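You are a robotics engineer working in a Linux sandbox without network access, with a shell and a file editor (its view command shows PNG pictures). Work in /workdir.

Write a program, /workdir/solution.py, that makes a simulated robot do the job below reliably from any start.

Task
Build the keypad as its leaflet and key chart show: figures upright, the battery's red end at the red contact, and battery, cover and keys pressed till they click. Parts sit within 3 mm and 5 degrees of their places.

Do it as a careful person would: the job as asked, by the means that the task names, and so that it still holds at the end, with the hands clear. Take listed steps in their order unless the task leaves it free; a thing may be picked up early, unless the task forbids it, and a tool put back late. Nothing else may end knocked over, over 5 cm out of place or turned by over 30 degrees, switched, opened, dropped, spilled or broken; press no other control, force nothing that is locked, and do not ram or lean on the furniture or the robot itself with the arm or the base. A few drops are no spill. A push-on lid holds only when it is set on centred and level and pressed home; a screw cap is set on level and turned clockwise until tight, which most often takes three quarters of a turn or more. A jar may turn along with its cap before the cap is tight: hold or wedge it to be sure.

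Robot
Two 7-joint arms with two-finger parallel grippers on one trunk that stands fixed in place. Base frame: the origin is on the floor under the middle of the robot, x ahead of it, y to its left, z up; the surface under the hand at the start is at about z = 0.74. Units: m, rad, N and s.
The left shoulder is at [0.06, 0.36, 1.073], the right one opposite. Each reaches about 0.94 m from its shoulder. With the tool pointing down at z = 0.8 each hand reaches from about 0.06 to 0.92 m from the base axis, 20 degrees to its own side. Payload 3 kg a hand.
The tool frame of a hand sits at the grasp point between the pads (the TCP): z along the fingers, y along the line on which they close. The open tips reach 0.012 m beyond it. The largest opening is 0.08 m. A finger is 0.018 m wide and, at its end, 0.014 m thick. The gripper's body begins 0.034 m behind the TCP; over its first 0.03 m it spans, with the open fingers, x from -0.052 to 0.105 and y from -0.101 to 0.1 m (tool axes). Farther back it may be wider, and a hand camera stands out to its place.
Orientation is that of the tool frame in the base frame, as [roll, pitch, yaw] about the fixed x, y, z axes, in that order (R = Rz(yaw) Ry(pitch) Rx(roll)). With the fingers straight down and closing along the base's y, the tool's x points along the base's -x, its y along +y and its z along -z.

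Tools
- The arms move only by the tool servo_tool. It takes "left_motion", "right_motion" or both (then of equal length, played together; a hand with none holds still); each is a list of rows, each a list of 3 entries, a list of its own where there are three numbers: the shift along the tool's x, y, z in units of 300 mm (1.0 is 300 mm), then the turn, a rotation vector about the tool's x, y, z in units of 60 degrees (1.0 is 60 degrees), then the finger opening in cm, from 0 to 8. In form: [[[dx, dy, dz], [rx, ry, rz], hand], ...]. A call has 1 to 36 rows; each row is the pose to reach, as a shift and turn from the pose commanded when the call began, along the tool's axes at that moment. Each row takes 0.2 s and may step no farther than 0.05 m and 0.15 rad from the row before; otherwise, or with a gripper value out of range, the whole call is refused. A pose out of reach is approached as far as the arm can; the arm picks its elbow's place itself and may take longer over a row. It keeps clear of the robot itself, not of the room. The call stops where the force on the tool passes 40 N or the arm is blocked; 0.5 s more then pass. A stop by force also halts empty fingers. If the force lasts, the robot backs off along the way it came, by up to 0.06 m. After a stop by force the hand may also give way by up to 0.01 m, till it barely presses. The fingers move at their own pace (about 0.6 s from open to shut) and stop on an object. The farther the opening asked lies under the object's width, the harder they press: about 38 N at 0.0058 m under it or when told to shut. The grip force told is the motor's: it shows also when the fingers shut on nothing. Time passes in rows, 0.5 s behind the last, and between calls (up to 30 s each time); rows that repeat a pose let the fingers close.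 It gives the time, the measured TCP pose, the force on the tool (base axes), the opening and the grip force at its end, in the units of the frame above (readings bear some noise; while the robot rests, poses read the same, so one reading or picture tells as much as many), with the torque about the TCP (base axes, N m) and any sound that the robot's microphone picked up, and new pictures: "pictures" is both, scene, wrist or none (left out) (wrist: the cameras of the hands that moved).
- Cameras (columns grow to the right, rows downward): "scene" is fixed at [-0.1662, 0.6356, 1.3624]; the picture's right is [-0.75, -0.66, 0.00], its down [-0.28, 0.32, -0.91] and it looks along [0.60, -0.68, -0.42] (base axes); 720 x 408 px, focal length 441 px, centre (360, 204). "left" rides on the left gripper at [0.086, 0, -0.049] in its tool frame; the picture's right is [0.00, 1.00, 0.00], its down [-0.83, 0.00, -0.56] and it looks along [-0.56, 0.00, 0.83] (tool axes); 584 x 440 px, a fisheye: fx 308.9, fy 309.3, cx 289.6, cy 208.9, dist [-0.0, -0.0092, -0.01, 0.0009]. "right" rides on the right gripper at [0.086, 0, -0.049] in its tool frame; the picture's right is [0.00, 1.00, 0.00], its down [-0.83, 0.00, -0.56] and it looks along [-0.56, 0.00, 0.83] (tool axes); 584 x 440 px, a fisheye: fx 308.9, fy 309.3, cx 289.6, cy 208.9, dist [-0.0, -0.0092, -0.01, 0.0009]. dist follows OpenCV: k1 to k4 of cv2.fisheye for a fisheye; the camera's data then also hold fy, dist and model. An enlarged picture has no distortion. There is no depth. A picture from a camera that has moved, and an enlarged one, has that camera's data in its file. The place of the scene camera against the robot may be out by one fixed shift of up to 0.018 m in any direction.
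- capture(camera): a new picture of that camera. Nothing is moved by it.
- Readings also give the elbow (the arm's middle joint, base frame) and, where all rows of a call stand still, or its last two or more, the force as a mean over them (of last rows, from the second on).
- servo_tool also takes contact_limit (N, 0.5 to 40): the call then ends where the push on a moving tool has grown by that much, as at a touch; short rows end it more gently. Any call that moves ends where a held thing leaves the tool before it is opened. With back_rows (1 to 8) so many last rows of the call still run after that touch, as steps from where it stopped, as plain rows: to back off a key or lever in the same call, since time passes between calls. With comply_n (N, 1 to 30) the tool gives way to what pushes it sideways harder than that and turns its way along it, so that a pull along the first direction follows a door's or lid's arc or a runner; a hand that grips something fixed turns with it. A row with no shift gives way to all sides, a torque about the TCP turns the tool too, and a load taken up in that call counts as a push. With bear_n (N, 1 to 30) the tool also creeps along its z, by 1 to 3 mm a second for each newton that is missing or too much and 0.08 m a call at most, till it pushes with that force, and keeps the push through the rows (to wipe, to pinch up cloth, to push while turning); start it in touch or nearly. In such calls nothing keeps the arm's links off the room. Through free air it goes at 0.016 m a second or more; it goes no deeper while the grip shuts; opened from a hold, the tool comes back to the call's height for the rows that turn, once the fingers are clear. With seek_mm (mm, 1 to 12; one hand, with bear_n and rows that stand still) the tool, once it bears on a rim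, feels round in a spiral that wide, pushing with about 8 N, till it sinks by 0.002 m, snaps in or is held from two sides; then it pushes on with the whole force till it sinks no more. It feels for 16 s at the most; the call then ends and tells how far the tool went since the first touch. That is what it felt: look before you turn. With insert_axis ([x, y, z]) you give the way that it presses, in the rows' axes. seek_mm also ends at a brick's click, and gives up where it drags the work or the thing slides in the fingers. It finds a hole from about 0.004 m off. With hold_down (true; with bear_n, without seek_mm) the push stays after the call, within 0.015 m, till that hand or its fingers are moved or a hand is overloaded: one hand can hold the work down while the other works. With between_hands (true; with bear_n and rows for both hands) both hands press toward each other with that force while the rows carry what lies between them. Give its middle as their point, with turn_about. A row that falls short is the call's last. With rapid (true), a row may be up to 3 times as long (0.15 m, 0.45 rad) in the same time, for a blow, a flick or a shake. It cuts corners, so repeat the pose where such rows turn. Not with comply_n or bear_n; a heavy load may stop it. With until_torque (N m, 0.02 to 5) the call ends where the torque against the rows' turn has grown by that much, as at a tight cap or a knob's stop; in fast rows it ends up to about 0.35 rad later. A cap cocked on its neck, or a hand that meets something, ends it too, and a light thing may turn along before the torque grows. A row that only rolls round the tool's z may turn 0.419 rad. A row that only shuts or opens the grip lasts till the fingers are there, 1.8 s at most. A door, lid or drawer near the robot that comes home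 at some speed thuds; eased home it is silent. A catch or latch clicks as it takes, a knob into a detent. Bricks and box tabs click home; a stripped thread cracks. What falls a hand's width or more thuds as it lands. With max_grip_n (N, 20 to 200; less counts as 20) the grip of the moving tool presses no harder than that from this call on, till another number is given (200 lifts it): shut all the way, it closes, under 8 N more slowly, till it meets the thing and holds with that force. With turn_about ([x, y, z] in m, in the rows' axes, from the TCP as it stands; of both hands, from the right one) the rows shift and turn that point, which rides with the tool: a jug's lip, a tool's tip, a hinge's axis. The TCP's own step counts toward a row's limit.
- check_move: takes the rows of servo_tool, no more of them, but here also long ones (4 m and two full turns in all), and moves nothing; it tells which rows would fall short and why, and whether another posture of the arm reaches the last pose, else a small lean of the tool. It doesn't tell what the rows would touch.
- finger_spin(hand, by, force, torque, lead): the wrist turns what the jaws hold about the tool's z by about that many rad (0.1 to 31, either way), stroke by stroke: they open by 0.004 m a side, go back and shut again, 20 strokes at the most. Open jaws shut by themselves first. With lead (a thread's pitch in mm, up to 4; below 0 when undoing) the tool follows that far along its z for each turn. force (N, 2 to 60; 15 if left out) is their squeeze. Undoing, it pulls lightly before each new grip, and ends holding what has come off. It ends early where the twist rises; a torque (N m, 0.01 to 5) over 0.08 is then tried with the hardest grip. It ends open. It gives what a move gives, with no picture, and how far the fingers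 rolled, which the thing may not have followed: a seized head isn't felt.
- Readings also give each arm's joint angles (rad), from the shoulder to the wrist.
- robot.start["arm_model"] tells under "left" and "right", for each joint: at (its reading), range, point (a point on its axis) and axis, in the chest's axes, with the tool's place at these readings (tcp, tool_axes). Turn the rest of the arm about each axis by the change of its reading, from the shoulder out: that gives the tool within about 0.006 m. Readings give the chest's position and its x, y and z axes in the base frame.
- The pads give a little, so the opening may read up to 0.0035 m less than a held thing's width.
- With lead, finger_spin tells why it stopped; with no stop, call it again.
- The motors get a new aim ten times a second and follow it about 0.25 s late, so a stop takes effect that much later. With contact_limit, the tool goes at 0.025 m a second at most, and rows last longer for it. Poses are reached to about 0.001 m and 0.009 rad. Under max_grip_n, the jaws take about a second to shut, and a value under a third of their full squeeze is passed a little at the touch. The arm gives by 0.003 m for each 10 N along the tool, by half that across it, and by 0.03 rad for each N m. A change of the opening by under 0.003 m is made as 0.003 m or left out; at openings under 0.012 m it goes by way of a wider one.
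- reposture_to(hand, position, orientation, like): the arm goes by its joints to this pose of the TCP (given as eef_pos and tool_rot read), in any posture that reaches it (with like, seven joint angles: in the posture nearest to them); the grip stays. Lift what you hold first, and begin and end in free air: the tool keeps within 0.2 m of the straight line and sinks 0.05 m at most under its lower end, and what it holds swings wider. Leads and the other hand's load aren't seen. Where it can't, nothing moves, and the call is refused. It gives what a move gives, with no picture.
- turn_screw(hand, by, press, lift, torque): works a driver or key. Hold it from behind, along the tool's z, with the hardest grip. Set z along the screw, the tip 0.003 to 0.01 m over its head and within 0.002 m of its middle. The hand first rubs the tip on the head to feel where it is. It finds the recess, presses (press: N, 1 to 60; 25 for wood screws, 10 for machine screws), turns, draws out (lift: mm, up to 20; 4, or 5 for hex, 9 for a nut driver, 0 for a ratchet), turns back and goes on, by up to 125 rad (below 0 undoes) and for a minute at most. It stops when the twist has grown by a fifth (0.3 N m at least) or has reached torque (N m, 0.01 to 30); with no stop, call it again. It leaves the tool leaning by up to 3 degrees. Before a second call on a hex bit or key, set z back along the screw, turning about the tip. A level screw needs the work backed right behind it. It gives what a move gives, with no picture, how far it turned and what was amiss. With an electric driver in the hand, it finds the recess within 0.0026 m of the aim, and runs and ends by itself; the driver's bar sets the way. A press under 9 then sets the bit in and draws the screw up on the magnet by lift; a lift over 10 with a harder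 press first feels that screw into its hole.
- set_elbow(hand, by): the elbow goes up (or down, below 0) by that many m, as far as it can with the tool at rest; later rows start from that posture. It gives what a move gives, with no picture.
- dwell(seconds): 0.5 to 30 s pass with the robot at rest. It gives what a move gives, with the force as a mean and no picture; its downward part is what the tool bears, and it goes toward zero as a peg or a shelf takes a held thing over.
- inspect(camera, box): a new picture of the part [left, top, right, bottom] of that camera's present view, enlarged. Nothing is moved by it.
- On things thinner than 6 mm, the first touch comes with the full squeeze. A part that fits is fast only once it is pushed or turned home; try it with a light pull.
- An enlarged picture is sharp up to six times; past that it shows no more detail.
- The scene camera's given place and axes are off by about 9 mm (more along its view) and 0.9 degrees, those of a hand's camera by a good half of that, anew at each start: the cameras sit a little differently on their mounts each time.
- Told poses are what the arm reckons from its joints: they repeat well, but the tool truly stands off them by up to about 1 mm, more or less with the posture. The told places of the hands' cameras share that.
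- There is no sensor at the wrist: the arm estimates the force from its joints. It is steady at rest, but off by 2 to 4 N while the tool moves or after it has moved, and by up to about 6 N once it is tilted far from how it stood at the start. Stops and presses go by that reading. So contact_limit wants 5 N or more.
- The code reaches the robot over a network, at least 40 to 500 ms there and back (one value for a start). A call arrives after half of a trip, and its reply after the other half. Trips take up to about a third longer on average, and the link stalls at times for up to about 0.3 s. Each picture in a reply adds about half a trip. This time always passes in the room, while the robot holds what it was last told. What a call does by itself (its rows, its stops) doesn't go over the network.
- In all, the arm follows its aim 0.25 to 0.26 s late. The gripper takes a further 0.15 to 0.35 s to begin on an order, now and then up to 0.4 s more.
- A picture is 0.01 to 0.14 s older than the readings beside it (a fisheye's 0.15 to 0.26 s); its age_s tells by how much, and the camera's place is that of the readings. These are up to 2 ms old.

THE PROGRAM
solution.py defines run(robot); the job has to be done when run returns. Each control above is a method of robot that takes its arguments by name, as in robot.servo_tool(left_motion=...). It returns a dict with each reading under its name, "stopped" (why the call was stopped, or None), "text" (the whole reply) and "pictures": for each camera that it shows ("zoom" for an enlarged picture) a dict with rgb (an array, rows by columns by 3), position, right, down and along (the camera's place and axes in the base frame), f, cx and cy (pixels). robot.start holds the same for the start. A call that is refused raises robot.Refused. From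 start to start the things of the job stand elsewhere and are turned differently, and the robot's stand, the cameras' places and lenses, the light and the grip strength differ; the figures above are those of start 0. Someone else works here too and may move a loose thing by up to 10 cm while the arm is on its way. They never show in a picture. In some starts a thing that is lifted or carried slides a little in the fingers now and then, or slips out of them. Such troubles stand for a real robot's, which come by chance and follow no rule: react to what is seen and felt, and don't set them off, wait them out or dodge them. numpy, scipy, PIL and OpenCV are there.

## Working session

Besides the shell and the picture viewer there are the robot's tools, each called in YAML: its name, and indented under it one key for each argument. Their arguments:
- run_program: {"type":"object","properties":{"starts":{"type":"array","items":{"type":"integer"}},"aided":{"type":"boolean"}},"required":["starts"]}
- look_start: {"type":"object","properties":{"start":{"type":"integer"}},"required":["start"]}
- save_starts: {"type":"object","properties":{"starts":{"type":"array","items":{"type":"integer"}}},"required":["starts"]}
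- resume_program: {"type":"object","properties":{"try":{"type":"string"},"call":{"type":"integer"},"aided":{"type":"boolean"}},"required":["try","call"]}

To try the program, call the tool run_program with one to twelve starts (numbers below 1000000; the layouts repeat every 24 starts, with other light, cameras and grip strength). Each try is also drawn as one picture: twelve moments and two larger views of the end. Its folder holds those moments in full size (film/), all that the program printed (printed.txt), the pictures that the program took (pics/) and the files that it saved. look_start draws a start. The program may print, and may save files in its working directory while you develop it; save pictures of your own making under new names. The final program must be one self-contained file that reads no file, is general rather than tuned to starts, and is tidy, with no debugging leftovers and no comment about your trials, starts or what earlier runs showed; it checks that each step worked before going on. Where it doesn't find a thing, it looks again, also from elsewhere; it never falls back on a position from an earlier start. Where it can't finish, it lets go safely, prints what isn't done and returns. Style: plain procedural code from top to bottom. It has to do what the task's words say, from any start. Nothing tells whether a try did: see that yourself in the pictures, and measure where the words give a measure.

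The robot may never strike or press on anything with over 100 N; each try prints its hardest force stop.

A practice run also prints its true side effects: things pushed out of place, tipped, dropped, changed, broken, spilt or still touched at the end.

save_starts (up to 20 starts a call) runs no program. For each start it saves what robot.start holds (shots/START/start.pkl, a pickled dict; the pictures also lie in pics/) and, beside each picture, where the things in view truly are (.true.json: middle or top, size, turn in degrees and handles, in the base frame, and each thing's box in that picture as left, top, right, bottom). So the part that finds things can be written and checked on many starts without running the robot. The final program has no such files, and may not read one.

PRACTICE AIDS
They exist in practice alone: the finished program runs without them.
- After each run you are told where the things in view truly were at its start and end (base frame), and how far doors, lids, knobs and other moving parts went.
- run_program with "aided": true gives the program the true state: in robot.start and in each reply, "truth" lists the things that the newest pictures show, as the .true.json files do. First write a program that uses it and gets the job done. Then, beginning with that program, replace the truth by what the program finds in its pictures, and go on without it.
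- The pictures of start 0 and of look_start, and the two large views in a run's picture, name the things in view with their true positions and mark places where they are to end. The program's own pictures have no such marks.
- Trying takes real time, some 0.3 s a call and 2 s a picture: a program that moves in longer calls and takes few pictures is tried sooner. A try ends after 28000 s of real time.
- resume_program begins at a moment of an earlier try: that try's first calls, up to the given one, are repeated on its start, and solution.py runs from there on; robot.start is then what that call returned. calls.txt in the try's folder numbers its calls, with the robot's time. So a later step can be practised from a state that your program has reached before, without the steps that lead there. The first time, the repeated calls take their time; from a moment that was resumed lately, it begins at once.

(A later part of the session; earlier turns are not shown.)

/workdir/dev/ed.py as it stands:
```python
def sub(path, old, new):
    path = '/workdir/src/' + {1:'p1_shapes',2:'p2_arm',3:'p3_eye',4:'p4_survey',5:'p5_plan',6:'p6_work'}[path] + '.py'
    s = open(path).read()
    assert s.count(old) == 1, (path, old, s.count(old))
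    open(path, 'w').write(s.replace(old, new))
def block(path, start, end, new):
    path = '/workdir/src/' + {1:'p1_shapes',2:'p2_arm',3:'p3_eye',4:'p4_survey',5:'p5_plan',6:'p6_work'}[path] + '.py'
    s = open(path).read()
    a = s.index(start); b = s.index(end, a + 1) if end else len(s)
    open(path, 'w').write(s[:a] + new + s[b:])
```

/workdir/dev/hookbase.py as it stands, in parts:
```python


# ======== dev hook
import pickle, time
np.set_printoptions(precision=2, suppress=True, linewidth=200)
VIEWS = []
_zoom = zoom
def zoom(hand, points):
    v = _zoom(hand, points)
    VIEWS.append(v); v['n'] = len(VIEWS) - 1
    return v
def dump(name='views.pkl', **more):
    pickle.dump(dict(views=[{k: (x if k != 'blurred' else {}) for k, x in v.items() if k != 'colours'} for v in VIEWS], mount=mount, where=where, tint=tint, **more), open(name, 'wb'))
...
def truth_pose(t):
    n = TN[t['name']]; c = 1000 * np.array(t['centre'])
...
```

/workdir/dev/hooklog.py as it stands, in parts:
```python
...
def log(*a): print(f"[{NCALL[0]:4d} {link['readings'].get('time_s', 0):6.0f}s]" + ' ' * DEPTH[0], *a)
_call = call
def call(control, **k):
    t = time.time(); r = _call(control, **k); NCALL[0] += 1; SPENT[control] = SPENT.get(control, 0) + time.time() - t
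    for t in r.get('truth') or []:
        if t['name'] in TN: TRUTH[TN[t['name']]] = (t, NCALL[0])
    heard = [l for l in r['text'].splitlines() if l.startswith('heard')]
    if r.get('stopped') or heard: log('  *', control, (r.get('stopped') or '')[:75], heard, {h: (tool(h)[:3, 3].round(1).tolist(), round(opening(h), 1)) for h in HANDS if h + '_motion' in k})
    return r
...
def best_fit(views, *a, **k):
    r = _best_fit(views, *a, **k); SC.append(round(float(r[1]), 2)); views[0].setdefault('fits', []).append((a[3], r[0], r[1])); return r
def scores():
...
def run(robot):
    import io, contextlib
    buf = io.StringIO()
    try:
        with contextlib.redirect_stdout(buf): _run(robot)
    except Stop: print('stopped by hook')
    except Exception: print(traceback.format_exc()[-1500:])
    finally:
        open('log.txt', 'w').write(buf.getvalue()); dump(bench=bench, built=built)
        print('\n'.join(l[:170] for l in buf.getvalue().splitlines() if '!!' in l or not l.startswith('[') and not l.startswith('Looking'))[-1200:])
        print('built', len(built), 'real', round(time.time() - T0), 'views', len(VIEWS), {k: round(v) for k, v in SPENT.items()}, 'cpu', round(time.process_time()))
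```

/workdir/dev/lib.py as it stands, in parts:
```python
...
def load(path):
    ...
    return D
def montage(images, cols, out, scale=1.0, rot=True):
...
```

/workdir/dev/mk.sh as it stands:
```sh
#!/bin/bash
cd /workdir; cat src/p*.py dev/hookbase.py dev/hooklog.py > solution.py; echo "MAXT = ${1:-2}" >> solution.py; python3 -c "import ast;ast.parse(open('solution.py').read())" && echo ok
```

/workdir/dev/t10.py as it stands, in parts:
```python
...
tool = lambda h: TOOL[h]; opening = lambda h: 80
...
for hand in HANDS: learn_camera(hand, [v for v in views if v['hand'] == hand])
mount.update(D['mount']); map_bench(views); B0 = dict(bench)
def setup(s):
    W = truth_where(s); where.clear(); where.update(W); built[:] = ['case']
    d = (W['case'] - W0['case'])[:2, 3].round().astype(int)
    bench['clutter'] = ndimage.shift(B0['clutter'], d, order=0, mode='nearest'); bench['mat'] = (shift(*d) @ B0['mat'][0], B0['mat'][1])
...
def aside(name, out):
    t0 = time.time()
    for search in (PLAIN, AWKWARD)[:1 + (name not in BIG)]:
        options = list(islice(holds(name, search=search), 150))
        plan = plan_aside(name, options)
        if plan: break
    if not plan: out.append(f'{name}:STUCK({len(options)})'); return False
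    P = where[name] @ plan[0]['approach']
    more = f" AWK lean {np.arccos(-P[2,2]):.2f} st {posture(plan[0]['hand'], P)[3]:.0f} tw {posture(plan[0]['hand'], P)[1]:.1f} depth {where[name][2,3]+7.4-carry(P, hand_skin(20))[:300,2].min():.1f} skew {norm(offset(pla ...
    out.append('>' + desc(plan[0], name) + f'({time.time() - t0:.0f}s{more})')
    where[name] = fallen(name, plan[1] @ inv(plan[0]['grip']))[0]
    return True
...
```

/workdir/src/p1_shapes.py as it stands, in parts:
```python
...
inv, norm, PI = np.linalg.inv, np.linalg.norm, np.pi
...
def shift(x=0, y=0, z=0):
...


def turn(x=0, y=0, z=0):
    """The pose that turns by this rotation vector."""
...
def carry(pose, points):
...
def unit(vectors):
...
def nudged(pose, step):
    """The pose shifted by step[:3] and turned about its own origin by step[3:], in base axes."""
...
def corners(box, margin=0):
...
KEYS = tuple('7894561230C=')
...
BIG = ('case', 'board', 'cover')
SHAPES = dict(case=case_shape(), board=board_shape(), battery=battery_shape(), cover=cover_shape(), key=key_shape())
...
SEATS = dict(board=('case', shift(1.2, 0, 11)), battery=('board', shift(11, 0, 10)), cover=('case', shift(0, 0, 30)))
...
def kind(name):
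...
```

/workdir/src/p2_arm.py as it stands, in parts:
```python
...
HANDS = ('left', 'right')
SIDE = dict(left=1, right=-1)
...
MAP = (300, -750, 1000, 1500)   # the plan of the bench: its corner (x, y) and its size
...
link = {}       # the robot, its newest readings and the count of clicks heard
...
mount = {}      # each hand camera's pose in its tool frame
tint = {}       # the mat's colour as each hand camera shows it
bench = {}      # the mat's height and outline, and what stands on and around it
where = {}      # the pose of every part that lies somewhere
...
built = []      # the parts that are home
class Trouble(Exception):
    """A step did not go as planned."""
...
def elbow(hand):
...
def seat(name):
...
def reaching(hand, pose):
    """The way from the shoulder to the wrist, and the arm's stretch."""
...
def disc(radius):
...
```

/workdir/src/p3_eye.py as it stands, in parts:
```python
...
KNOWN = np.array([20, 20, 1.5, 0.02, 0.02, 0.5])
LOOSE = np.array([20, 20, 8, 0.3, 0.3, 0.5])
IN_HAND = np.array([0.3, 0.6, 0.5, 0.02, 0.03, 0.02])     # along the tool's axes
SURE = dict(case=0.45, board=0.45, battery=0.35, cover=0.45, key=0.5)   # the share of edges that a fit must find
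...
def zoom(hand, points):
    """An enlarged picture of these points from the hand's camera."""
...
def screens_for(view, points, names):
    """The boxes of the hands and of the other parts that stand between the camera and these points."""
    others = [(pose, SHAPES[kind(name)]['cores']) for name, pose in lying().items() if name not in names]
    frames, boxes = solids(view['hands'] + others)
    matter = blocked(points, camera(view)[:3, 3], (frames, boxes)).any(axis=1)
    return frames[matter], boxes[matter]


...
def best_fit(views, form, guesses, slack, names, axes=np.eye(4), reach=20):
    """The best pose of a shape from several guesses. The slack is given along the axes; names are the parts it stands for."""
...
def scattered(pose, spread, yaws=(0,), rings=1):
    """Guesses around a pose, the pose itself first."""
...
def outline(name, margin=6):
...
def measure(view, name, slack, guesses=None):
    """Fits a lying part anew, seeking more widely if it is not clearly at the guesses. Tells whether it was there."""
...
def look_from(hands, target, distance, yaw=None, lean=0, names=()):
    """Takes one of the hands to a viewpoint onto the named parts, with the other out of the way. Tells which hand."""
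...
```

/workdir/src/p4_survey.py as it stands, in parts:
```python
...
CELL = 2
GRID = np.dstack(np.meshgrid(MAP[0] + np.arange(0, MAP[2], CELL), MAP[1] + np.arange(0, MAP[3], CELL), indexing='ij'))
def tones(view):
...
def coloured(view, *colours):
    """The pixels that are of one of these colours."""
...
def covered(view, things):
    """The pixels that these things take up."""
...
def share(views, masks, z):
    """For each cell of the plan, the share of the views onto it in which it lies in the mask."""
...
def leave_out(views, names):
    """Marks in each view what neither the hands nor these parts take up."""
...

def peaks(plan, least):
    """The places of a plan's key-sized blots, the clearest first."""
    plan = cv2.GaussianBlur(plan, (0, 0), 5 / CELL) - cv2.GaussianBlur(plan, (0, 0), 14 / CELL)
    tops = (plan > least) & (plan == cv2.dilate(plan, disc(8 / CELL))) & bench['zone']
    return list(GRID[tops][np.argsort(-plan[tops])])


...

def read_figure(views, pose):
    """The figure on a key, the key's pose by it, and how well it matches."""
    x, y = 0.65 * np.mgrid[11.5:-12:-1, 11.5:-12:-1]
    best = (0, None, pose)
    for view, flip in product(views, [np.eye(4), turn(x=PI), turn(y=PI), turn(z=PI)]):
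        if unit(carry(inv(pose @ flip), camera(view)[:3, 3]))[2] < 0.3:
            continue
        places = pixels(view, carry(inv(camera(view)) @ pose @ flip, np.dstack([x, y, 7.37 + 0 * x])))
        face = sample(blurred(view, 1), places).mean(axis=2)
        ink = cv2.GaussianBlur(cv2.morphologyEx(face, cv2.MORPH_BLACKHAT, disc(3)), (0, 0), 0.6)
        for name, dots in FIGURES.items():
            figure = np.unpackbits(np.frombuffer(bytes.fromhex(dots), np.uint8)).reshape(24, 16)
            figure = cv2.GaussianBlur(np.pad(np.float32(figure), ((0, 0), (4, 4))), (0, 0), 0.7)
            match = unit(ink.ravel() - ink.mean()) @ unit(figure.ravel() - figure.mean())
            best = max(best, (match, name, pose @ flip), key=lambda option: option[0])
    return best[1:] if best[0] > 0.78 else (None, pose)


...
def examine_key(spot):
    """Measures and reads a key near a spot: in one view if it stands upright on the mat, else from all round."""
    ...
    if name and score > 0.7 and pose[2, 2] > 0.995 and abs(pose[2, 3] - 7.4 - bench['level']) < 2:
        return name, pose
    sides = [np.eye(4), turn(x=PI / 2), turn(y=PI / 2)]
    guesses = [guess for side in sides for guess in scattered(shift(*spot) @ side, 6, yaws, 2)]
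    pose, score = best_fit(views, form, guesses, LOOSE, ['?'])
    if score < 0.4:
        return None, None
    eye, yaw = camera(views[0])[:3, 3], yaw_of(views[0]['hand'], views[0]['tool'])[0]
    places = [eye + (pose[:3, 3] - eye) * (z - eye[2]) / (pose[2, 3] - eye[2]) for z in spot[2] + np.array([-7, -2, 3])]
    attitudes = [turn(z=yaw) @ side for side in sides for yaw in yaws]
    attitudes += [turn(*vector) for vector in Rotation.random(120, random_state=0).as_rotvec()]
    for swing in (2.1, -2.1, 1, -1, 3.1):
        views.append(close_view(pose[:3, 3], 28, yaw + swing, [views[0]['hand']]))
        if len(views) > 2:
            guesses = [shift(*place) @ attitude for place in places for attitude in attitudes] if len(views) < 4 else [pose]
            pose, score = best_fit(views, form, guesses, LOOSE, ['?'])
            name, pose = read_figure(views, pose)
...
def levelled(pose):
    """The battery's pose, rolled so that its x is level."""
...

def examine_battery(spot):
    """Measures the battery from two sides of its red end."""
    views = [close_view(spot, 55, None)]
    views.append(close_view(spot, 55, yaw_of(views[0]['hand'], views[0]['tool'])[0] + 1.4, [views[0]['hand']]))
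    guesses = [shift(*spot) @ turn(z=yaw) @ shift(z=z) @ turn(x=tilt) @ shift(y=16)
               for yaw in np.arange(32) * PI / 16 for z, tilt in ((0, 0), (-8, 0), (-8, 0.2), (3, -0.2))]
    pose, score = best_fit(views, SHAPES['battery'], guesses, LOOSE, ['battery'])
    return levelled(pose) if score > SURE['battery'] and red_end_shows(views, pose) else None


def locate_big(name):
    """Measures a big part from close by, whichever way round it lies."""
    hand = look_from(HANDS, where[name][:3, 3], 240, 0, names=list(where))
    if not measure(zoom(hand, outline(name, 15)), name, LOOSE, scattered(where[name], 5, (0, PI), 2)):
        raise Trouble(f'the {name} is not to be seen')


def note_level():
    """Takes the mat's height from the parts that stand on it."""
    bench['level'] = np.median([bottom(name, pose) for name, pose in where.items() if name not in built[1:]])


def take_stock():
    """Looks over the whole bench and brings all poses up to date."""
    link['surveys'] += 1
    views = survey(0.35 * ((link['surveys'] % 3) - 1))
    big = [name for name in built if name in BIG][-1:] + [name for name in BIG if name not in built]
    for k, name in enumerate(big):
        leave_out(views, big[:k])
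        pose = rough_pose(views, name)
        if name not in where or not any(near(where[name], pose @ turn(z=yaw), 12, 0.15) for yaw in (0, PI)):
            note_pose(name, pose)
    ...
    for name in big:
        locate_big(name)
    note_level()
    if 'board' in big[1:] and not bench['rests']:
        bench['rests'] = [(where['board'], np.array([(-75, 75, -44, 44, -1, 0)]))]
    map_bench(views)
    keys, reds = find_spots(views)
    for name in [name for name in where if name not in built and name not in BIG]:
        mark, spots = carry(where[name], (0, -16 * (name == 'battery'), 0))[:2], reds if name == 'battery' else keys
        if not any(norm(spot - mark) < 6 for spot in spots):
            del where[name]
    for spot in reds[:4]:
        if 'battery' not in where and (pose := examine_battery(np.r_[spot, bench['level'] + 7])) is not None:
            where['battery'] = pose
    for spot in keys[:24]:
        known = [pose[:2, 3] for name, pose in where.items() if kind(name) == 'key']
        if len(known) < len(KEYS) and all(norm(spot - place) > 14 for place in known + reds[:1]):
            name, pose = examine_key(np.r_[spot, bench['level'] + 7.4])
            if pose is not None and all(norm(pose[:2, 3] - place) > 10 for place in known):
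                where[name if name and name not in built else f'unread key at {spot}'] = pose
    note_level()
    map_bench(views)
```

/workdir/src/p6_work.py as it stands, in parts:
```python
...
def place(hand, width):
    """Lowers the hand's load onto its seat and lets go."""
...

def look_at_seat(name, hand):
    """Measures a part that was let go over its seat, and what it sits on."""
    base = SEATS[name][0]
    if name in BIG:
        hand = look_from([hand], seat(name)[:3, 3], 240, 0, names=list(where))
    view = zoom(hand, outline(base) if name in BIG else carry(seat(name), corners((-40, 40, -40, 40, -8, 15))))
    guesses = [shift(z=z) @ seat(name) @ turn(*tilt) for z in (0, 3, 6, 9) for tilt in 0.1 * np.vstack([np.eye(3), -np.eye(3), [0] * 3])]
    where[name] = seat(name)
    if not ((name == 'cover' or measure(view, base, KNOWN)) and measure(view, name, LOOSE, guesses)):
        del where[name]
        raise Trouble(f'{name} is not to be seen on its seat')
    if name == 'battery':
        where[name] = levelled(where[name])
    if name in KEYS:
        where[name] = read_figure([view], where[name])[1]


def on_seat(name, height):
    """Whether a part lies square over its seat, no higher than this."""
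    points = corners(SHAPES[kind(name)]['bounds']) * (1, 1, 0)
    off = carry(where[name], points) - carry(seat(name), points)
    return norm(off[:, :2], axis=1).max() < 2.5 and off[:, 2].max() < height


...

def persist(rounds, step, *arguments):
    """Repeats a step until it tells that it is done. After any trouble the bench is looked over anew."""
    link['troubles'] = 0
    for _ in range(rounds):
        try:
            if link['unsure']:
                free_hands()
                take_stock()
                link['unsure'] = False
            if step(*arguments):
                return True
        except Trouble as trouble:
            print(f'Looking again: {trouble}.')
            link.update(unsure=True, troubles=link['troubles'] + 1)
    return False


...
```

View /workdir/dev/m.png

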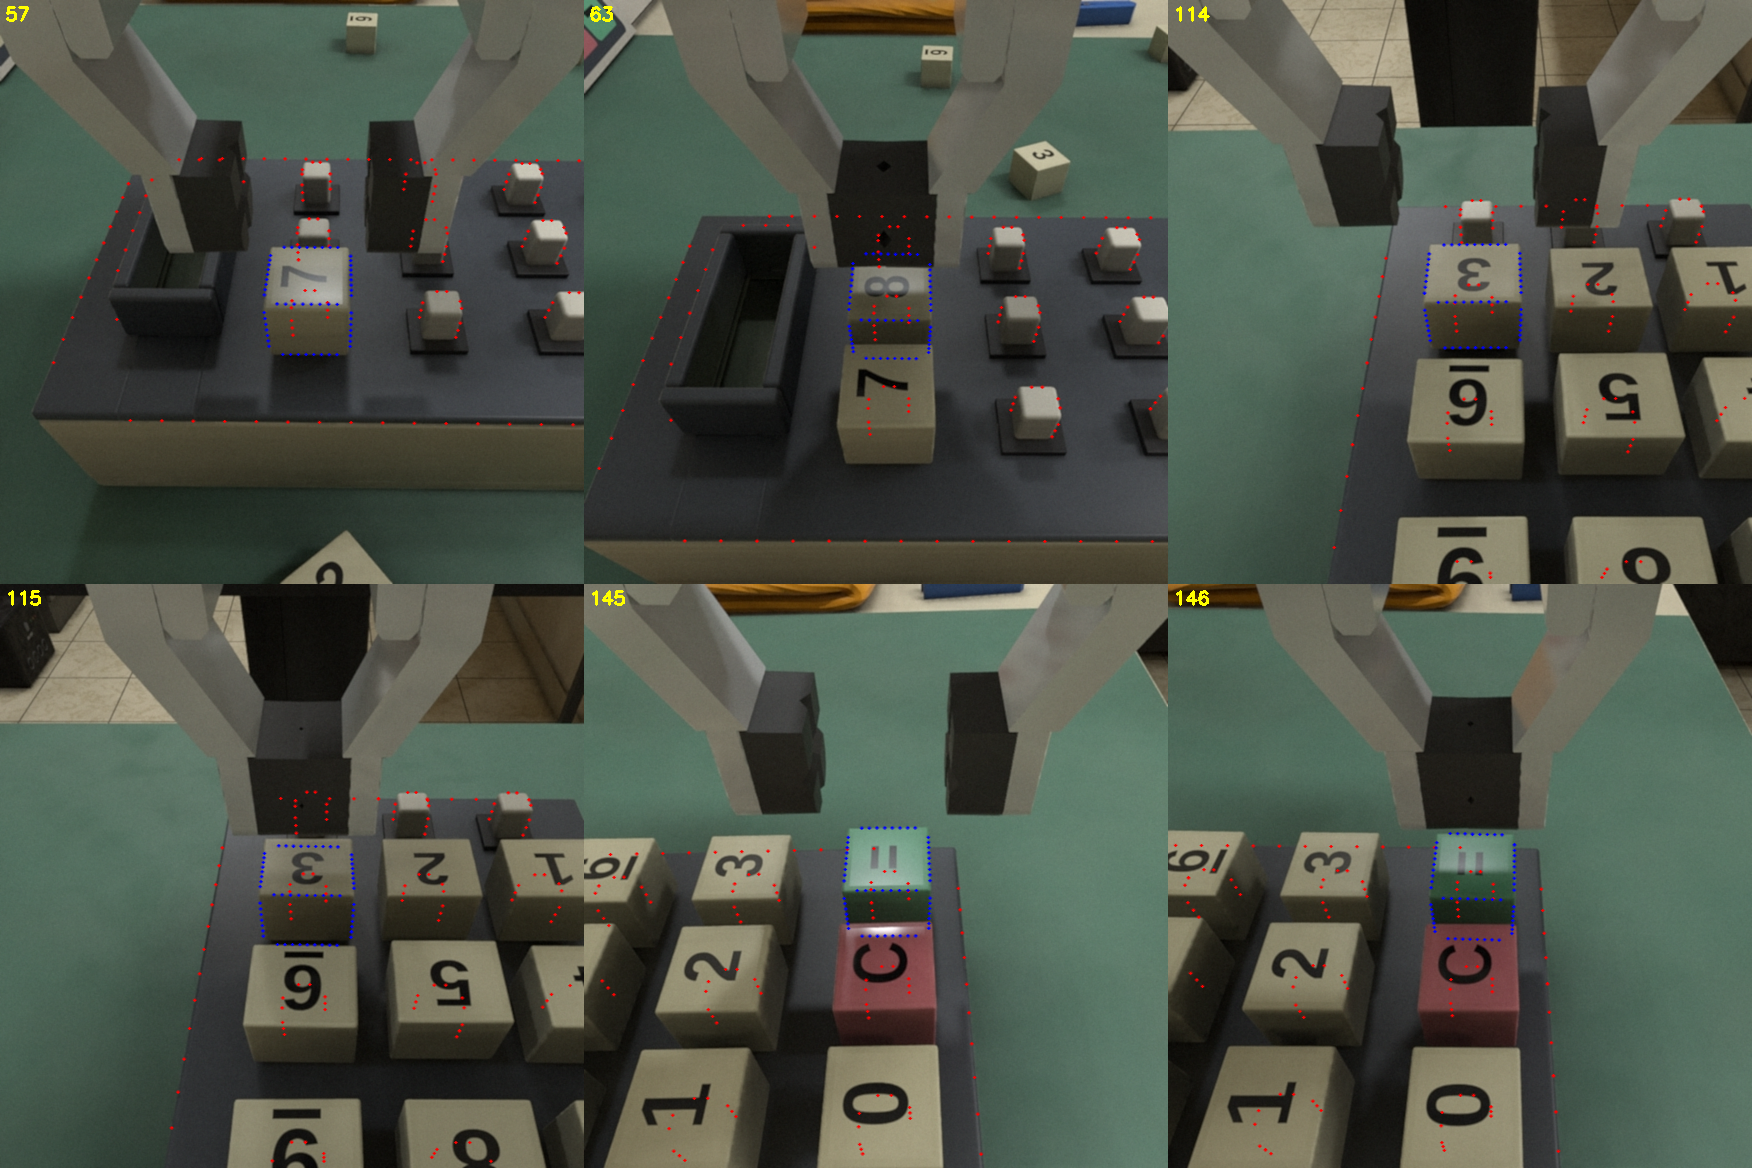

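```bash
cd /workdir; cat > dev/p.py <<'EOF'
exec(open('dev/ed.py').read())
sub(3, "IN_HAND = ", "ON_STEM = np.array([0.5, 0.5, 4, 0.01, 0.01, 0.03])\nIN_HAND = ")
sub(3, "    others = [(pose, SHAPES[kind(name)]['cores']) for name, pose in lying().items() if name not in names]\n    frames",
       "    others = [(pose, SHAPES[kind(name)]['cores'] + (name in KEYS) * np.array([-1, 1] * 3))\n              for name, pose in lying().items() if name not in names]\n    frames")
block(4, "def peaks(", "def read_figure(", '''def blots(views, masks, z, zone, least):
    """The places in a zone of the plan where the masks show key-sized blots at this height, the clearest first."""
    plan = share(views, masks, z)
    plan = cv2.GaussianBlur(plan, (0, 0), 5 / CELL) - cv2.GaussianBlur(plan, (0, 0), 14 / CELL)
    tops = (plan > least) & (plan == cv2.dilate(plan, disc(8 / CELL))) & zone
    return [np.r_[place, z] for place in GRID[tops][np.argsort(-plan[tops])]]


def find_spots(views):
    """Where keys may lie, by their colours on the mat and by their shading beside it, and where the battery's red end may."""
    leave_out(views, [name for name in where if name in built or name in BIG])
    pose, box = bench['mat']
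    masks, red = [], [coloured(view, 'red') for view in views]
    for view in views:
        shade, light = np.uint8(40 * tones(view)[..., 0]), coloured(view, 'cream', 'white')
        beside = (cv2.erode(np.uint8(light), disc(3)) > 0) & ~covered(view, [(pose, box + (-2, 2, -2, 2, -9, 0))])
        marked = np.uint8(beside & (cv2.absdiff(shade, cv2.medianBlur(shade, 31)) > 3))
        masks.append(coloured(view, 'pink', 'mint') | light & covered(view, [(pose, box + (8, -8, 8, -8, 0, 0))])
                     | (cv2.morphologyEx(marked, cv2.MORPH_CLOSE, disc(5)) > 0))
    keys = blots(views, masks, bench['level'] + 7.4, bench['zone'], 0.12)
    reds = blots(views, red, bench['level'] + 7, bench['zone'], 0.1)
    keypad = (abs((GRID - where['case'][:2, 3]) @ where['case'][:2, :2]) < (86, 52)).all(axis=2)
    leave_out(views, [name for name in built if name in KEYS])
    if 'cover' in built:
        masks = [coloured(view, 'cream', 'white', 'pink', 'mint') & ~covered(view, [(where['case'], SHAPES['case']['boxes'])])
                 | coloured(view, 'cream', 'pink', 'mint') & covered(view, [(where['cover'], SHAPES['cover']['cores'][:1])])
                 for view in views]
        keys = blots(views, masks, where['cover'][2, 3] + 22, keypad, 0.12) + keys
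    elif 'board' in built:
        reds += blots(views, red, where['board'][2, 3] + 10, keypad, 0.1)
    return keys, reds


''')
sub(4, "spot[2] + np.array([-7, -2, 3])]", "spot[2] + np.array([-7, -2, 3, 9])]")
block(4, "def locate_big(", "def note_level(", '''def locate_big(name):
    """Measures a big part from close by, whichever way round it lies; from two sides if it does not lie flat."""
    hand = look_from(HANDS, where[name][:3, 3], 240, 0, names=list(where))
    views = [zoom(hand, outline(name, 15))]
    if measure(views[0], name, LOOSE, scattered(where[name], 5, (0, PI), 2)):
        return
    if name not in built:
        look_from([hand], where[name][:3, 3], 260, -1.6 * SIDE[hand], names=list(where))
        views.append(zoom(hand, outline(name, 25)))
        tilts = [(0, 0), (0, 0.2), (0, -0.2), (0.25, 0), (-0.25, 0)]
        guesses = [guess for z, tilt in product((0, 10, 20, 30, 38), tilts) for guess in
                   scattered(nudged(where[name], np.r_[0, 0, bench['level'] + z - where[name][2, 3], 0, 0, 0]) @ turn(*tilt), 9, (0, PI))]
        where[name], score = best_fit(views, SHAPES[name], guesses, LOOSE, [name], reach=28)
        if score > SURE[name]:
            return
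    raise Trouble(f'the {name} is not to be seen')


''')
sub(4, """        mark, spots = carry(where[name], (0, -16 * (name == 'battery'), 0))[:2], reds if name == 'battery' else keys
        if not any(norm(spot - mark) < 6 for spot in spots):""", """        mark, spots = carry(where[name], (0, -16 * (name == 'battery'), 0)), reds if name == 'battery' else keys
        if name == doubtful or not any(norm(spot[:2] - mark[:2]) < 6 for spot in spots):""")
sub(4, "examine_battery(np.r_[spot, bench['level'] + 7])", "examine_battery(spot)")
sub(4, "    for spot in reds[:4]:", "    for spot in reds[:6]:")
sub(4, """        if len(known) < len(KEYS) and all(norm(spot - place) > 14 for place in known + reds[:1]):
            name, pose = examine_key(np.r_[spot, bench['level'] + 7.4])""", """        if len(known) < len(KEYS) and all(norm(spot[:2] - place[:2]) > 14 for place in known + reds[:1]):
            name, pose = examine_key(spot)""")
sub(4, '''def take_stock():
    """Looks over the whole bench and brings all poses up to date."""''', '''def take_stock(doubtful):
    """Looks over the whole bench and brings all poses up to date; the doubtful part is measured anew in any case."""''')
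sub(6, "def persist(rounds, step, *arguments):", "def persist(rounds, step, name, *arguments):")
sub(6, "take_stock()", "take_stock(name)")
sub(6, "if step(*arguments):", "if step(name, *arguments):")
block(6, "def look_at_seat(", "def on_seat(", '''def look_at_seat(name, hand):
    """Measures a part that was let go over its seat, and what it sits on."""
    base, slack = SEATS[name][0], ON_STEM if name in KEYS else LOOSE
    if name in BIG:
        hand = look_from([hand], seat(name)[:3, 3], 240, 0, names=list(where))
    view = zoom(hand, outline(base) if name in BIG else carry(seat(name), corners((-40, 40, -40, 40, -8, 15))))
    where[name] = seat(name)
    tilts = np.vstack([np.zeros(3), np.eye(3), -np.eye(3)])[:1 if name in KEYS else None] * 0.1
    found = name == 'cover' or measure(view, base, KNOWN)
    found = found and measure(view, name, slack, [shift(z=z) @ seat(name) @ turn(*tilt) for z in (0, 2, 5, 8) for tilt in tilts])
    if not found or name in KEYS and not on_seat(name, 8.3):
        del where[name]
        raise Trouble(f'{name} is not to be seen on its seat')
    if name == 'battery':
        where[name] = levelled(where[name])


''')
EOF
python3 dev/p.py; cat > dev/t16.py <<'EOF'
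exec(open('/workdir/dev/lib.py').read())
np.set_printoptions(precision=1, suppress=True, linewidth=200)
lying = lambda: where
D = load('/workdir/runs/022_start6/views.pkl'); where.update(D['where']); tint.update(D['tint']); bench.update(D['bench']); built[:] = D['built']
print(built, list(where))
for first in (100, 133, 164):
    views = D['views'][first:first + 8]
    keys, reds = find_spots(views)
    print([k.round().tolist() for k in keys[:8]], len(keys), seat('5')[:3, 3])
ims = [np.uint8(v['rgb'] * (0.4 + 0.6 * coloured(v, 'cream', 'pink', 'mint')[..., None])) for v in views[:4]] + [np.uint8(v['rgb'] * (0.4 + 0.6 * coloured(v, 'white')[..., None])) for v in views[:4]]
montage(ims, 4, '/workdir/dev/m.png', 0.8)
EOF
python3 dev/t16.py
```

```text
['case', 'board', 'battery', 'cover', '7', '8', '9', '4'] ['case', '3', '0', '2', '6', '1', '=', 'C', 'board', 'battery', 'cover', '7', '8', '9', '4']
[[782.0, 152.0, 801.0], [616.0, -120.0, 756.0], [632.0, 330.0, 756.0], [640.0, 22.0, 756.0], [756.0, 410.0, 756.0], [618.0, 66.0, 756.0], [804.0, 398.0, 756.0], [718.0, 340.0, 756.0]] 21 [782.2 154.  797.8]
[[782.0, 152.0, 801.0], [642.0, 20.0, 756.0], [632.0, 330.0, 756.0], [756.0, 410.0, 756.0], [616.0, -120.0, 756.0], [618.0, 64.0, 756.0], [714.0, 336.0, 756.0], [804.0, 398.0, 756.0]] 18 [782.2 154.  797.8]
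[[782.0, 154.0, 801.0], [640.0, 22.0, 756.0], [632.0, 330.0, 756.0], [618.0, 64.0, 756.0], [616.0, -120.0, 756.0], [756.0, 410.0, 756.0], [714.0, 338.0, 756.0], [804.0, 398.0, 756.0]] 23 [782.2 154.  797.8]
```

```bash
cd /workdir; cat >> dev/t16.py <<'EOF'
for first in (100, 133, 164):
    views = D['views'][first:first + 8]
    keypad = (abs((GRID - where['case'][:2, 3]) @ where['case'][:2, :2]) < (86, 52)).all(axis=2)
    leave_out(views, [name for name in built if name in KEYS])
    for cols in (('cream', 'white', 'pink', 'mint'), ('cream', 'pink', 'mint')):
        masks = [coloured(v, *cols) for v in views]
        plan = share(views, masks, where['cover'][2, 3] + 22)
        plan = cv2.GaussianBlur(plan, (0, 0), 5 / CELL) - cv2.GaussianBlur(plan, (0, 0), 14 / CELL)
        print([(k.round().tolist()[:2], round(float(plan[int((k[0] - MAP[0]) / 2), int((k[1] - MAP[1]) / 2)]), 2)) for k in blots(views, masks, where['cover'][2, 3] + 22, keypad, 0.05)])
EOF
python3 dev/t16.py | tail -6
```

```text
[([782.0, 154.0], 0.55), ([720.0, 182.0], 0.39), ([720.0, 126.0], 0.38), ([720.0, 154.0], 0.38), ([752.0, 182.0], 0.38), ([750.0, 126.0], 0.37), ([782.0, 128.0], 0.34), ([750.0, 154.0], 0.3)]
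[([782.0, 152.0], 0.6)]
[([782.0, 154.0], 0.55), ([720.0, 180.0], 0.4), ([752.0, 182.0], 0.38), ([720.0, 154.0], 0.37), ([720.0, 126.0], 0.37), ([752.0, 126.0], 0.35), ([782.0, 126.0], 0.32), ([750.0, 154.0], 0.31)]
[([782.0, 152.0], 0.59)]
[([782.0, 154.0], 0.54), ([720.0, 180.0], 0.39), ([720.0, 126.0], 0.37), ([752.0, 180.0], 0.37), ([720.0, 154.0], 0.35), ([752.0, 126.0], 0.34), ([782.0, 126.0], 0.31), ([750.0, 154.0], 0.29)]
[([782.0, 154.0], 0.58)]
```

```bash
cd /workdir; cat > dev/p.py <<'EOF'
exec(open('dev/ed.py').read())
block(4, "        masks = [coloured(view, 'cream', 'white', 'pink', 'mint') & ~covered", "    elif 'board' in built:", '''        for colours, least in ((('cream', 'pink', 'mint'), 0.3), (('cream', 'white', 'pink', 'mint'), 0.45)):
            keys[:0] = blots(views, [coloured(view, *colours) for view in views], where['cover'][2, 3] + 22, keypad, least)
''')
sub(4, "keys[:24]", "keys[:30]")
s = open('dev/hookbase.py').read()
s = s.replace("    VIEWS.append(v); v['n'] = len(VIEWS) - 1\n", "    v['n'] = len(VIEWS); v['fits'] = []\n    VIEWS.append({**{k: x for k, x in v.items() if k != 'rgb'}, 'blurred': {}, 'jpg': cv2.imencode('.png', v['rgb'])[1], 'where': dict(lying()), 'built': list(built)})\n")
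open('dev/hookbase.py', 'w').write(s)
s = open('dev/lib.py').read()
s = s.replace("    mount.update(D['mount'])\n", "    mount.update(D['mount'])\n    for v in D['views']:\n        if 'jpg' in v: v['rgb'] = cv2.imdecode(v.pop('jpg'), 1)\n")
open('dev/lib.py', 'w').write(s)
s = open('dev/hooklog.py').read()
s = s.replace("""    if r.get('stopped') or heard:""", """    dt = r.get('time_s', 0) - LAST[0]; LAST[0] = r.get('time_s', LAST[0])
    if 'left_elbow' in r:
        for h in HANDS:
            if h + '_motion' in k or k.get('hand') == h:
                sw = swivel(h); q = r[h + '_joint angles']; SW.append(abs(sw))
                if abs(sw) > 55 or abs(q[6] + 0.785) > 2.82 or control == 'set_elbow' and abs(sw) > 30 or dt > 16 and 0: log('  ~', control, h, 'swivel', round(sw), np.array(q), tool(h)[:3, 3].round(), 'dt', round(dt))
    for l in r['text'].splitlines():
        if 'short' in l and not r.get('stopped'): log('  ~', l[:200])
    if r.get('stopped') or heard:""")
s = s.replace("_call = call\n", """_call = call
LAST = [0]; SW = []; COUNT = {}
def swivel(hand):
    W = reaching(hand, tool(hand))[0]; E = elbow(hand) - link['chest'] - (60, 360 * SIDE[hand], 0)
    side = unit(np.cross((0, 0, 1), W)); up = unit(np.cross(W, side))
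    return np.degrees(np.arctan2(E @ side, E @ up))
""")
s = s.replace("NCALL[0] += 1;", "NCALL[0] += 1; COUNT[control] = COUNT.get(control, 0) + 1;")
s = s.replace("(r.get('stopped') or '')[:75]", "(r.get('stopped') or '')[15:75 if 'changed by' in (r.get('stopped') or '') else 220]")
s = s.replace("views[0].setdefault('fits', []).append", "views[0]['fits'].append")
s = s.replace("{k: round(v) for k, v in SPENT.items()}", "{k[:5]: (COUNT[k], round(v)) for k, v in SPENT.items()}, 'swivel', round(max(SW or [0]))")
s = s.replace("if '!!' in l or not", "if '!!' in l or 'SLID' in l or not")
open('dev/hooklog.py', 'w').write(s)
EOF
python3 dev/p.py; sed -i "s/posture(plan\[0\]\['hand'\], P)\[3\]/reaching(plan[0]['hand'], P)[1]/; s/posture(plan\[0\]\['hand'\], P)\[1\]/yaw_of(plan[0]['hand'], P)[1]/" dev/t10.py; (timeout 550 python3 dev/t10.py $(seq 0 11) > dev/o1.txt 2>&1 & timeout 550 python3 dev/t10.py $(seq 12 23) > dev/o2.txt 2>&1; wait); cat dev/o1.txt dev/o2.txt
```

```text
0 E >7:l1.4(3s AWK lean 0.00 st 708 tw 2.2 depth 12.0 skew 0.60) E >1:l1.7(3s AWK lean 0.42 st 712 tw -1.8 depth 12.0 skew 0.45)
1 E >3:l1.9(3s AWK lean 0.54 st 713 tw 0.6 depth 12.0 skew 0.45) cover:l2.8
2 >board:l0.8(1s) E >8:r5.3(0s) E >C:r1.8(0s) E >=:l1.4(5s AWK lean 0.30 st 711 tw -0.4 depth 12.0 skew 0.30)
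3 >battery:l0.9(3s AWK lean 0.06 st 683 tw 2.2 depth 11.9 skew 0.75) E >=:l1.7(0s) >8:r2.6(0s) >9:r0.9(0s)
4 E >5:l1.8(0s) E >3:r1.7(2s AWK lean 0.54 st 704 tw -1.0 depth 12.0 skew 0.45)
5 E >0:r1.6(2s AWK lean 0.36 st 710 tw -0.7 depth 12.0 skew 0.45)
6 >battery:l1.6(0s) cover:l2.8
7 E >1:l2.3(2s AWK lean 0.69 st 715 tw -2.0 depth 12.0 skew 0.60)
8 
9 E >C:l1.2(3s AWK lean 0.45 st 695 tw 1.9 depth 12.0 skew 0.30)
10 >battery:l1.7(0s) >7:l2.9(0s)
11 >battery:l0.8(0s) E >8:r1.8(4s AWK lean 0.39 st 714 tw 0.1 depth 12.0 skew 0.45) >9:r2.3(0s)
12 E >3:r2.3(3s AWK lean 0.60 st 716 tw 2.1 depth 12.0 skew 0.75) >8:r1.6(1s) >5:l1.4(0s)
13 E >7:l1.1(4s AWK lean 0.21 st 564 tw -0.8 depth 12.0 skew 0.45) E >9:l1.8(3s AWK lean 0.54 st 714 tw -2.0 depth 12.0 skew 0.30) cover:l2.7 >3:l3.8(0s)
14 >3:r2.7(0s)
15 E >2:l1.6(3s AWK lean 0.45 st 693 tw 1.8 depth 12.0 skew 0.75) E >0:l2.3(0s)
16 E >4:l2.5(3s AWK lean 0.75 st 716 tw -1.8 depth 12.0 skew 0.75) >0:r2.3(0s)
17 E >2:l6.2(2s AWK lean 0.57 st 716 tw -2.1 depth 4.5 skew 0.00) >0:r1.6(0s)
18 >battery:l1.3(0s) battery:l3.8 E >5:l1.9(3s AWK lean 0.57 st 707 tw -1.6 depth 12.0 skew 0.60) E >3:l2.7(3s AWK lean 0.48 st 715 tw -2.2 depth 9.0 skew 0.60) E >=:l0.8(3s AWK lean 0.06 st 561 tw 2.0 depth 12.0 skew 0.30)
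19 E >7:l1.3(3s AWK lean 0.06 st 698 tw 2.3 depth 12.0 skew 0.60) E >9:l4.7(3s AWK lean 0.54 st 715 tw -2.4 depth 3.5 skew 0.75) >6:r2.4(0s)
20 >board:l0.8(1s) >battery:r1.7(3s AWK lean 0.39 st 705 tw 2.4 depth 11.9 skew 0.75) E >5:l2.9(3s AWK lean 0.27 st 715 tw 0.4 depth 5.5 skew 0.45) E >1:r1.2(4s AWK lean 0.15 st 666 tw -0.3 depth 12.0 skew 0.60) E >=:l1.7(4s AWK lean 0.09 st 699 tw 2.5 depth 12.0 skew 0.75)
21 >battery:l0.8(3s AWK lean 0.18 st 697 tw -0.2 depth 11.9 skew 0.45) >7:l1.5(0s) =:l2.9
22 E >7:l1.5(3s AWK lean 0.45 st 697 tw 1.8 depth 12.0 skew 0.60)
23 9:l2.6 >0:r1.6(0s)
```

```bash
cd /workdir; dev/mk.sh 4
```

```text
ok
```

run_program:
  starts: [2,20,17]
  aided: true

```text
start 2: the program ran to its end; ended at 598 s after 288 calls; force stops 0; side effects: none; picture: runs/024_start2/film.png
truly, at the start (base frame, m): circuit board middle [0.816, 0.025, 0.77], turned -90.0 degrees; battery cell middle [0.59, 0.005, 0.756], turned 139.0 degrees; keypad cover middle [0.829, -0.33, 0.76], turned -134.0 degrees; seven key cap middle [0.597, -0.159, 0.756], turned -169.0 degrees; eight key cap middle [0.895, -0.131, 0.756], turned 54.0 degrees; nine key cap middle [0.635, -0.263, 0.756], turned 174.0 degrees; four key cap middle [0.59, -0.2, 0.756], turned -91.0 degrees; five key cap middle [0.648, -0.061, 0.756], turned -57.0 degrees; six key cap middle [0.579, -0.433, 0.756], turned 16.0 degrees; one key cap middle [0.783, -0.048, 0.756], turned 1.0 degrees; two key cap middle [0.636, 0.152, 0.756], turned -85.0 degrees; three key cap middle [0.597, -0.28, 0.756], turned 166.0 degrees; zero key cap middle [0.595, -0.06, 0.756], turned -172.0 degrees; clear key cap middle [0.854, -0.051, 0.756], turned -8.0 degrees; total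 key cap middle [0.807, 0.165, 0.756], turned -16.0 degrees; peg middle [0.62, 0.22, 0.746], turned -6.0 degrees
truly, at the end (base frame, m): circuit board middle [0.59, -0.121, 0.775], turned 1.0 degrees; battery cell middle [0.589, -0.11, 0.774], turned 1.0 degrees; keypad cover middle [0.829, -0.33, 0.76], turned -134.0 degrees; seven key cap middle [0.597, -0.159, 0.756], turned -169.0 degrees; eight key cap middle [0.895, -0.131, 0.756], turned 54.0 degrees; nine key cap middle [0.635, -0.263, 0.756], turned 174.0 degrees; four key cap middle [0.59, -0.2, 0.756], turned -91.0 degrees; five key cap middle [0.648, -0.061, 0.756], turned -57.0 degrees; six key cap middle [0.579, -0.433, 0.756], turned 16.0 degrees; one key cap middle [0.783, -0.048, 0.756], turned 1.0 degrees; two key cap middle [0.636, 0.152, 0.756], turned -85.0 degrees; three key cap middle [0.597, -0.28, 0.756], turned 166.0 degrees; zero key cap middle [0.595, -0.06, 0.756], turned -172.0 degrees; clear key cap middle [0.854, -0.051, 0.756], turned -8.0 degrees; total key cap middle [0.807, 0.165, 0.756], turned -16.0 degrees; keypad case middle [0.74, -0.145, 0.767], turned -90.0 degrees
stopped by hook
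[ 166    321s]   !! the board is not where it was sc [0.63, 0.11, 0.16] v46
[ 166    321s]     SLID battery [-1.83 -0.22  2.64] tilt 1 open 12.5 seen [ 0.13 -0.23  0.77]
[ 214    426s]   !! the board is not where it was sc [0.53, 0.13, 0.17] v61
[ 241    492s]   !! the board is not to be seen sc [0.06, 0.07] v70
[ 265    547s]   !! the board is not to be seen sc [0.2, 0.24] v79
[ 288    598s]   !! the board is not to be seen sc [0.19, 0.25] v88
built 2 real 582 views 89 {'dwell': (5, 7), 'servo': (188, 404), 'inspe': (89, 99), 'set_e': (6, 6)} swivel 61 cpu 55

start 20: the program ran to its end; ended at 2713 s after 874 calls; force stops 0; side effects: none; picture: runs/024_start20/film.png
truly, at the start (base frame, m): circuit board middle [0.816, 0.025, 0.77], turned -90.0 degrees; battery cell middle [0.865, -0.086, 0.756], turned -115.0 degrees; keypad cover middle [0.793, -0.361, 0.76], turned 0.0 degrees; seven key cap middle [0.752, -0.062, 0.756], turned 110.0 degrees; eight key cap middle [0.635, -0.039, 0.756], turned 68.0 degrees; nine key cap middle [0.693, -0.037, 0.756], turned -175.0 degrees; four key cap middle [0.682, -0.249, 0.756], turned -94.0 degrees; five key cap middle [0.86, 0.098, 0.756], turned 165.0 degrees; six key cap middle [0.845, -0.239, 0.756], turned -22.0 degrees; one key cap middle [0.59, 0.199, 0.749], turned -163.0 degrees; two key cap middle [0.644, -0.227, 0.756], turned 2.0 degrees; three key cap middle [0.623, -0.38, 0.756], turned 74.0 degrees; zero key cap middle [0.66, -0.33, 0.756], turned -87.0 degrees; clear key cap middle [0.596, 0.069, 0.756], turned 63.0 degrees; total key cap middle [0.811, 0.16, 0.756], turned -141.0 degrees; peg middle [0.62, 0.22, 0.746], turned -6.0 degrees
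truly, at the end (base frame, m): circuit board middle [0.654, 0.045, 0.768], turned -180.0 degrees; battery cell middle [0.654, 0.034, 0.768], turned -180.0 degrees; keypad cover middle [0.793, -0.361, 0.76], turned 0.0 degrees; seven key cap middle [0.605, -0.094, 0.756], turned -90.0 degrees; eight key cap middle [0.635, -0.039, 0.757], turned 68.0 degrees; nine key cap middle [0.693, -0.037, 0.756], turned -176.0 degrees; four key cap middle [0.682, -0.249, 0.756], turned -94.0 degrees; five key cap middle [0.606, -0.158, 0.756], turned 179.0 degrees; six key cap middle [0.845, -0.239, 0.756], turned -22.0 degrees; one key cap middle [0.747, -0.062, 0.758], turned -151.0 degrees; two key cap middle [0.644, -0.227, 0.756], turned 2.0 degrees; three key cap middle [0.623, -0.38, 0.756], turned 73.0 degrees; zero key cap middle [0.66, -0.33, 0.756], turned -87.0 degrees; clear key cap middle [0.596, 0.069, 0.756], turned 63.0 degrees; total key cap middle [0.811, 0.16, 0.756], turned -141.0 degrees; peg middle [0.62, 0.22, 0.746], turned -6.0 degrees
stopped by hook
[ 165    398s]     SLID battery [-0.68 -0.27  0.54] tilt 23 open 12.6 seen [ 0.05 -0.09 -0.37]
[ 173    409s]     SLID battery [-1.17  0.13  0.04] tilt 23 open 12.6 seen [ 0.01 -0.11 -0.49]
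[ 177    413s]     SLID battery [-1.34 -0.66 -0.16] tilt 23 open 12.6 seen [ 0.03 -0.11 -0.5 ]
[ 181    417s]     SLID battery [-0.62 -0.56  0.54] tilt 23 open 12.6 seen [ 0.02 -0.12 -0.49]
[ 196    442s]   !! the board is not where it was sc [0.63, 0.12, 0.17] v52
[ 196    442s]     SLID battery [-1.63 -0.27  2.73] tilt 24 open 12.6 seen [ 0.24 -0.01  1.01]
[ 452   1310s]  !! no way to grip C sc [] v127
[ 608   1820s]  !! no way to grip C sc [] v187
[ 757   2322s]  !! no way to grip C sc [] v242
[ 874   2712s]  !! no way to grip C sc [] v291
built 3 real 2605 views 292 {'dwell': (5, 34), 'servo': (552, 1346), 'inspe': (292, 291), 'set_e': (25, 23)} swivel 60 cpu 903

start 17: the program ran to its end; ended at 1061 s after 617 calls; force stops 0; side effects: none; picture: runs/024_start17/film.png
truly, at the start (base frame, m): circuit board middle [0.816, 0.225, 0.77], turned -90.0 degrees; battery cell middle [0.687, 0.29, 0.756], turned 51.0 degrees; keypad cover middle [0.815, -0.115, 0.76], turned -90.0 degrees; seven key cap middle [0.577, 0.183, 0.756], turned 50.0 degrees; eight key cap middle [0.594, -0.249, 0.756], turned 22.0 degrees; nine key cap middle [0.615, 0.069, 0.756], turned 76.0 degrees; four key cap middle [0.613, -0.03, 0.756], turned 160.0 degrees; five key cap middle [0.791, 0.143, 0.756], turned -79.0 degrees; six key cap middle [0.833, -0.211, 0.756], turned -127.0 degrees; one key cap middle [0.855, 0.298, 0.756], turned -4.0 degrees; two key cap middle [0.891, 0.058, 0.756], turned -8.0 degrees; three key cap middle [0.571, -0.077, 0.756], turned 52.0 degrees; zero key cap middle [0.759, -0.232, 0.756], turned 54.0 degrees; clear key cap middle [0.73, 0.138, 0.756], turned -10.0 degrees; total key cap middle [0.818, 0.356, 0.756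], turned -98.0 degrees; peg middle [0.62, 0.42, 0.746], turned -6.0 degrees
truly, at the end (base frame, m): circuit board middle [0.743, 0.064, 0.771], turned -89.0 degrees; battery cell middle [0.754, 0.064, 0.77], turned -89.0 degrees; keypad cover middle [0.741, 0.065, 0.79], turned -90.0 degrees; seven key cap middle [0.765, 0.092, 0.798], turned -90.0 degrees; eight key cap middle [0.765, 0.065, 0.798], turned -90.0 degrees; nine key cap middle [0.765, 0.038, 0.798], turned -90.0 degrees; four key cap middle [0.734, 0.092, 0.798], turned -90.0 degrees; five key cap middle [0.734, 0.065, 0.798], turned -90.0 degrees; six key cap middle [0.734, 0.038, 0.798], turned -90.0 degrees; one key cap middle [0.703, 0.092, 0.798], turned -88.0 degrees; two key cap middle [0.703, 0.065, 0.798], turned -90.0 degrees; three key cap middle [0.703, 0.038, 0.798], turned -92.0 degrees; zero key cap middle [0.672, 0.091, 0.798], turned -89.0 degrees; clear key cap middle [0.672, 0.064, 0.798], turned -90.0 degrees; total key cap middle [0.672, 0.037, 0.798], turned -89.0 degrees; peg middle [0.62, 0.42, 0.746], turned -6.0 degrees
[ 107    241s]     SLID board [-0.17  1.79  1.33] tilt 1 open 53.4 seen [-0.07  1.87 -0.44]
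[ 123    255s]     SLID board [ 0.58  1.56 -2.23] tilt 1 open 53.4 seen [ 0.28  1.48 -3.91]
[ 129    261s]   !! board is not to be seen in the hand sc [0.39, 0.4] v42
[ 129    261s]     SLID board [ 0.54  0.83 -2.97] tilt 4 open 53.4 seen [ 0.28  1.48 -3.91]
[ 331    645s]     SLID 9 [-1.49  1.67 -1.23] tilt 1 open 19.2 seen [-0.21  0.29 -1.29]
The keypad is built.
built 16 real 1066 views 122 {'dwell': (4, 6), 'servo': (483, 856), 'inspe': (122, 130), 'set_e': (8, 6)} swivel 92 cpu 58
```

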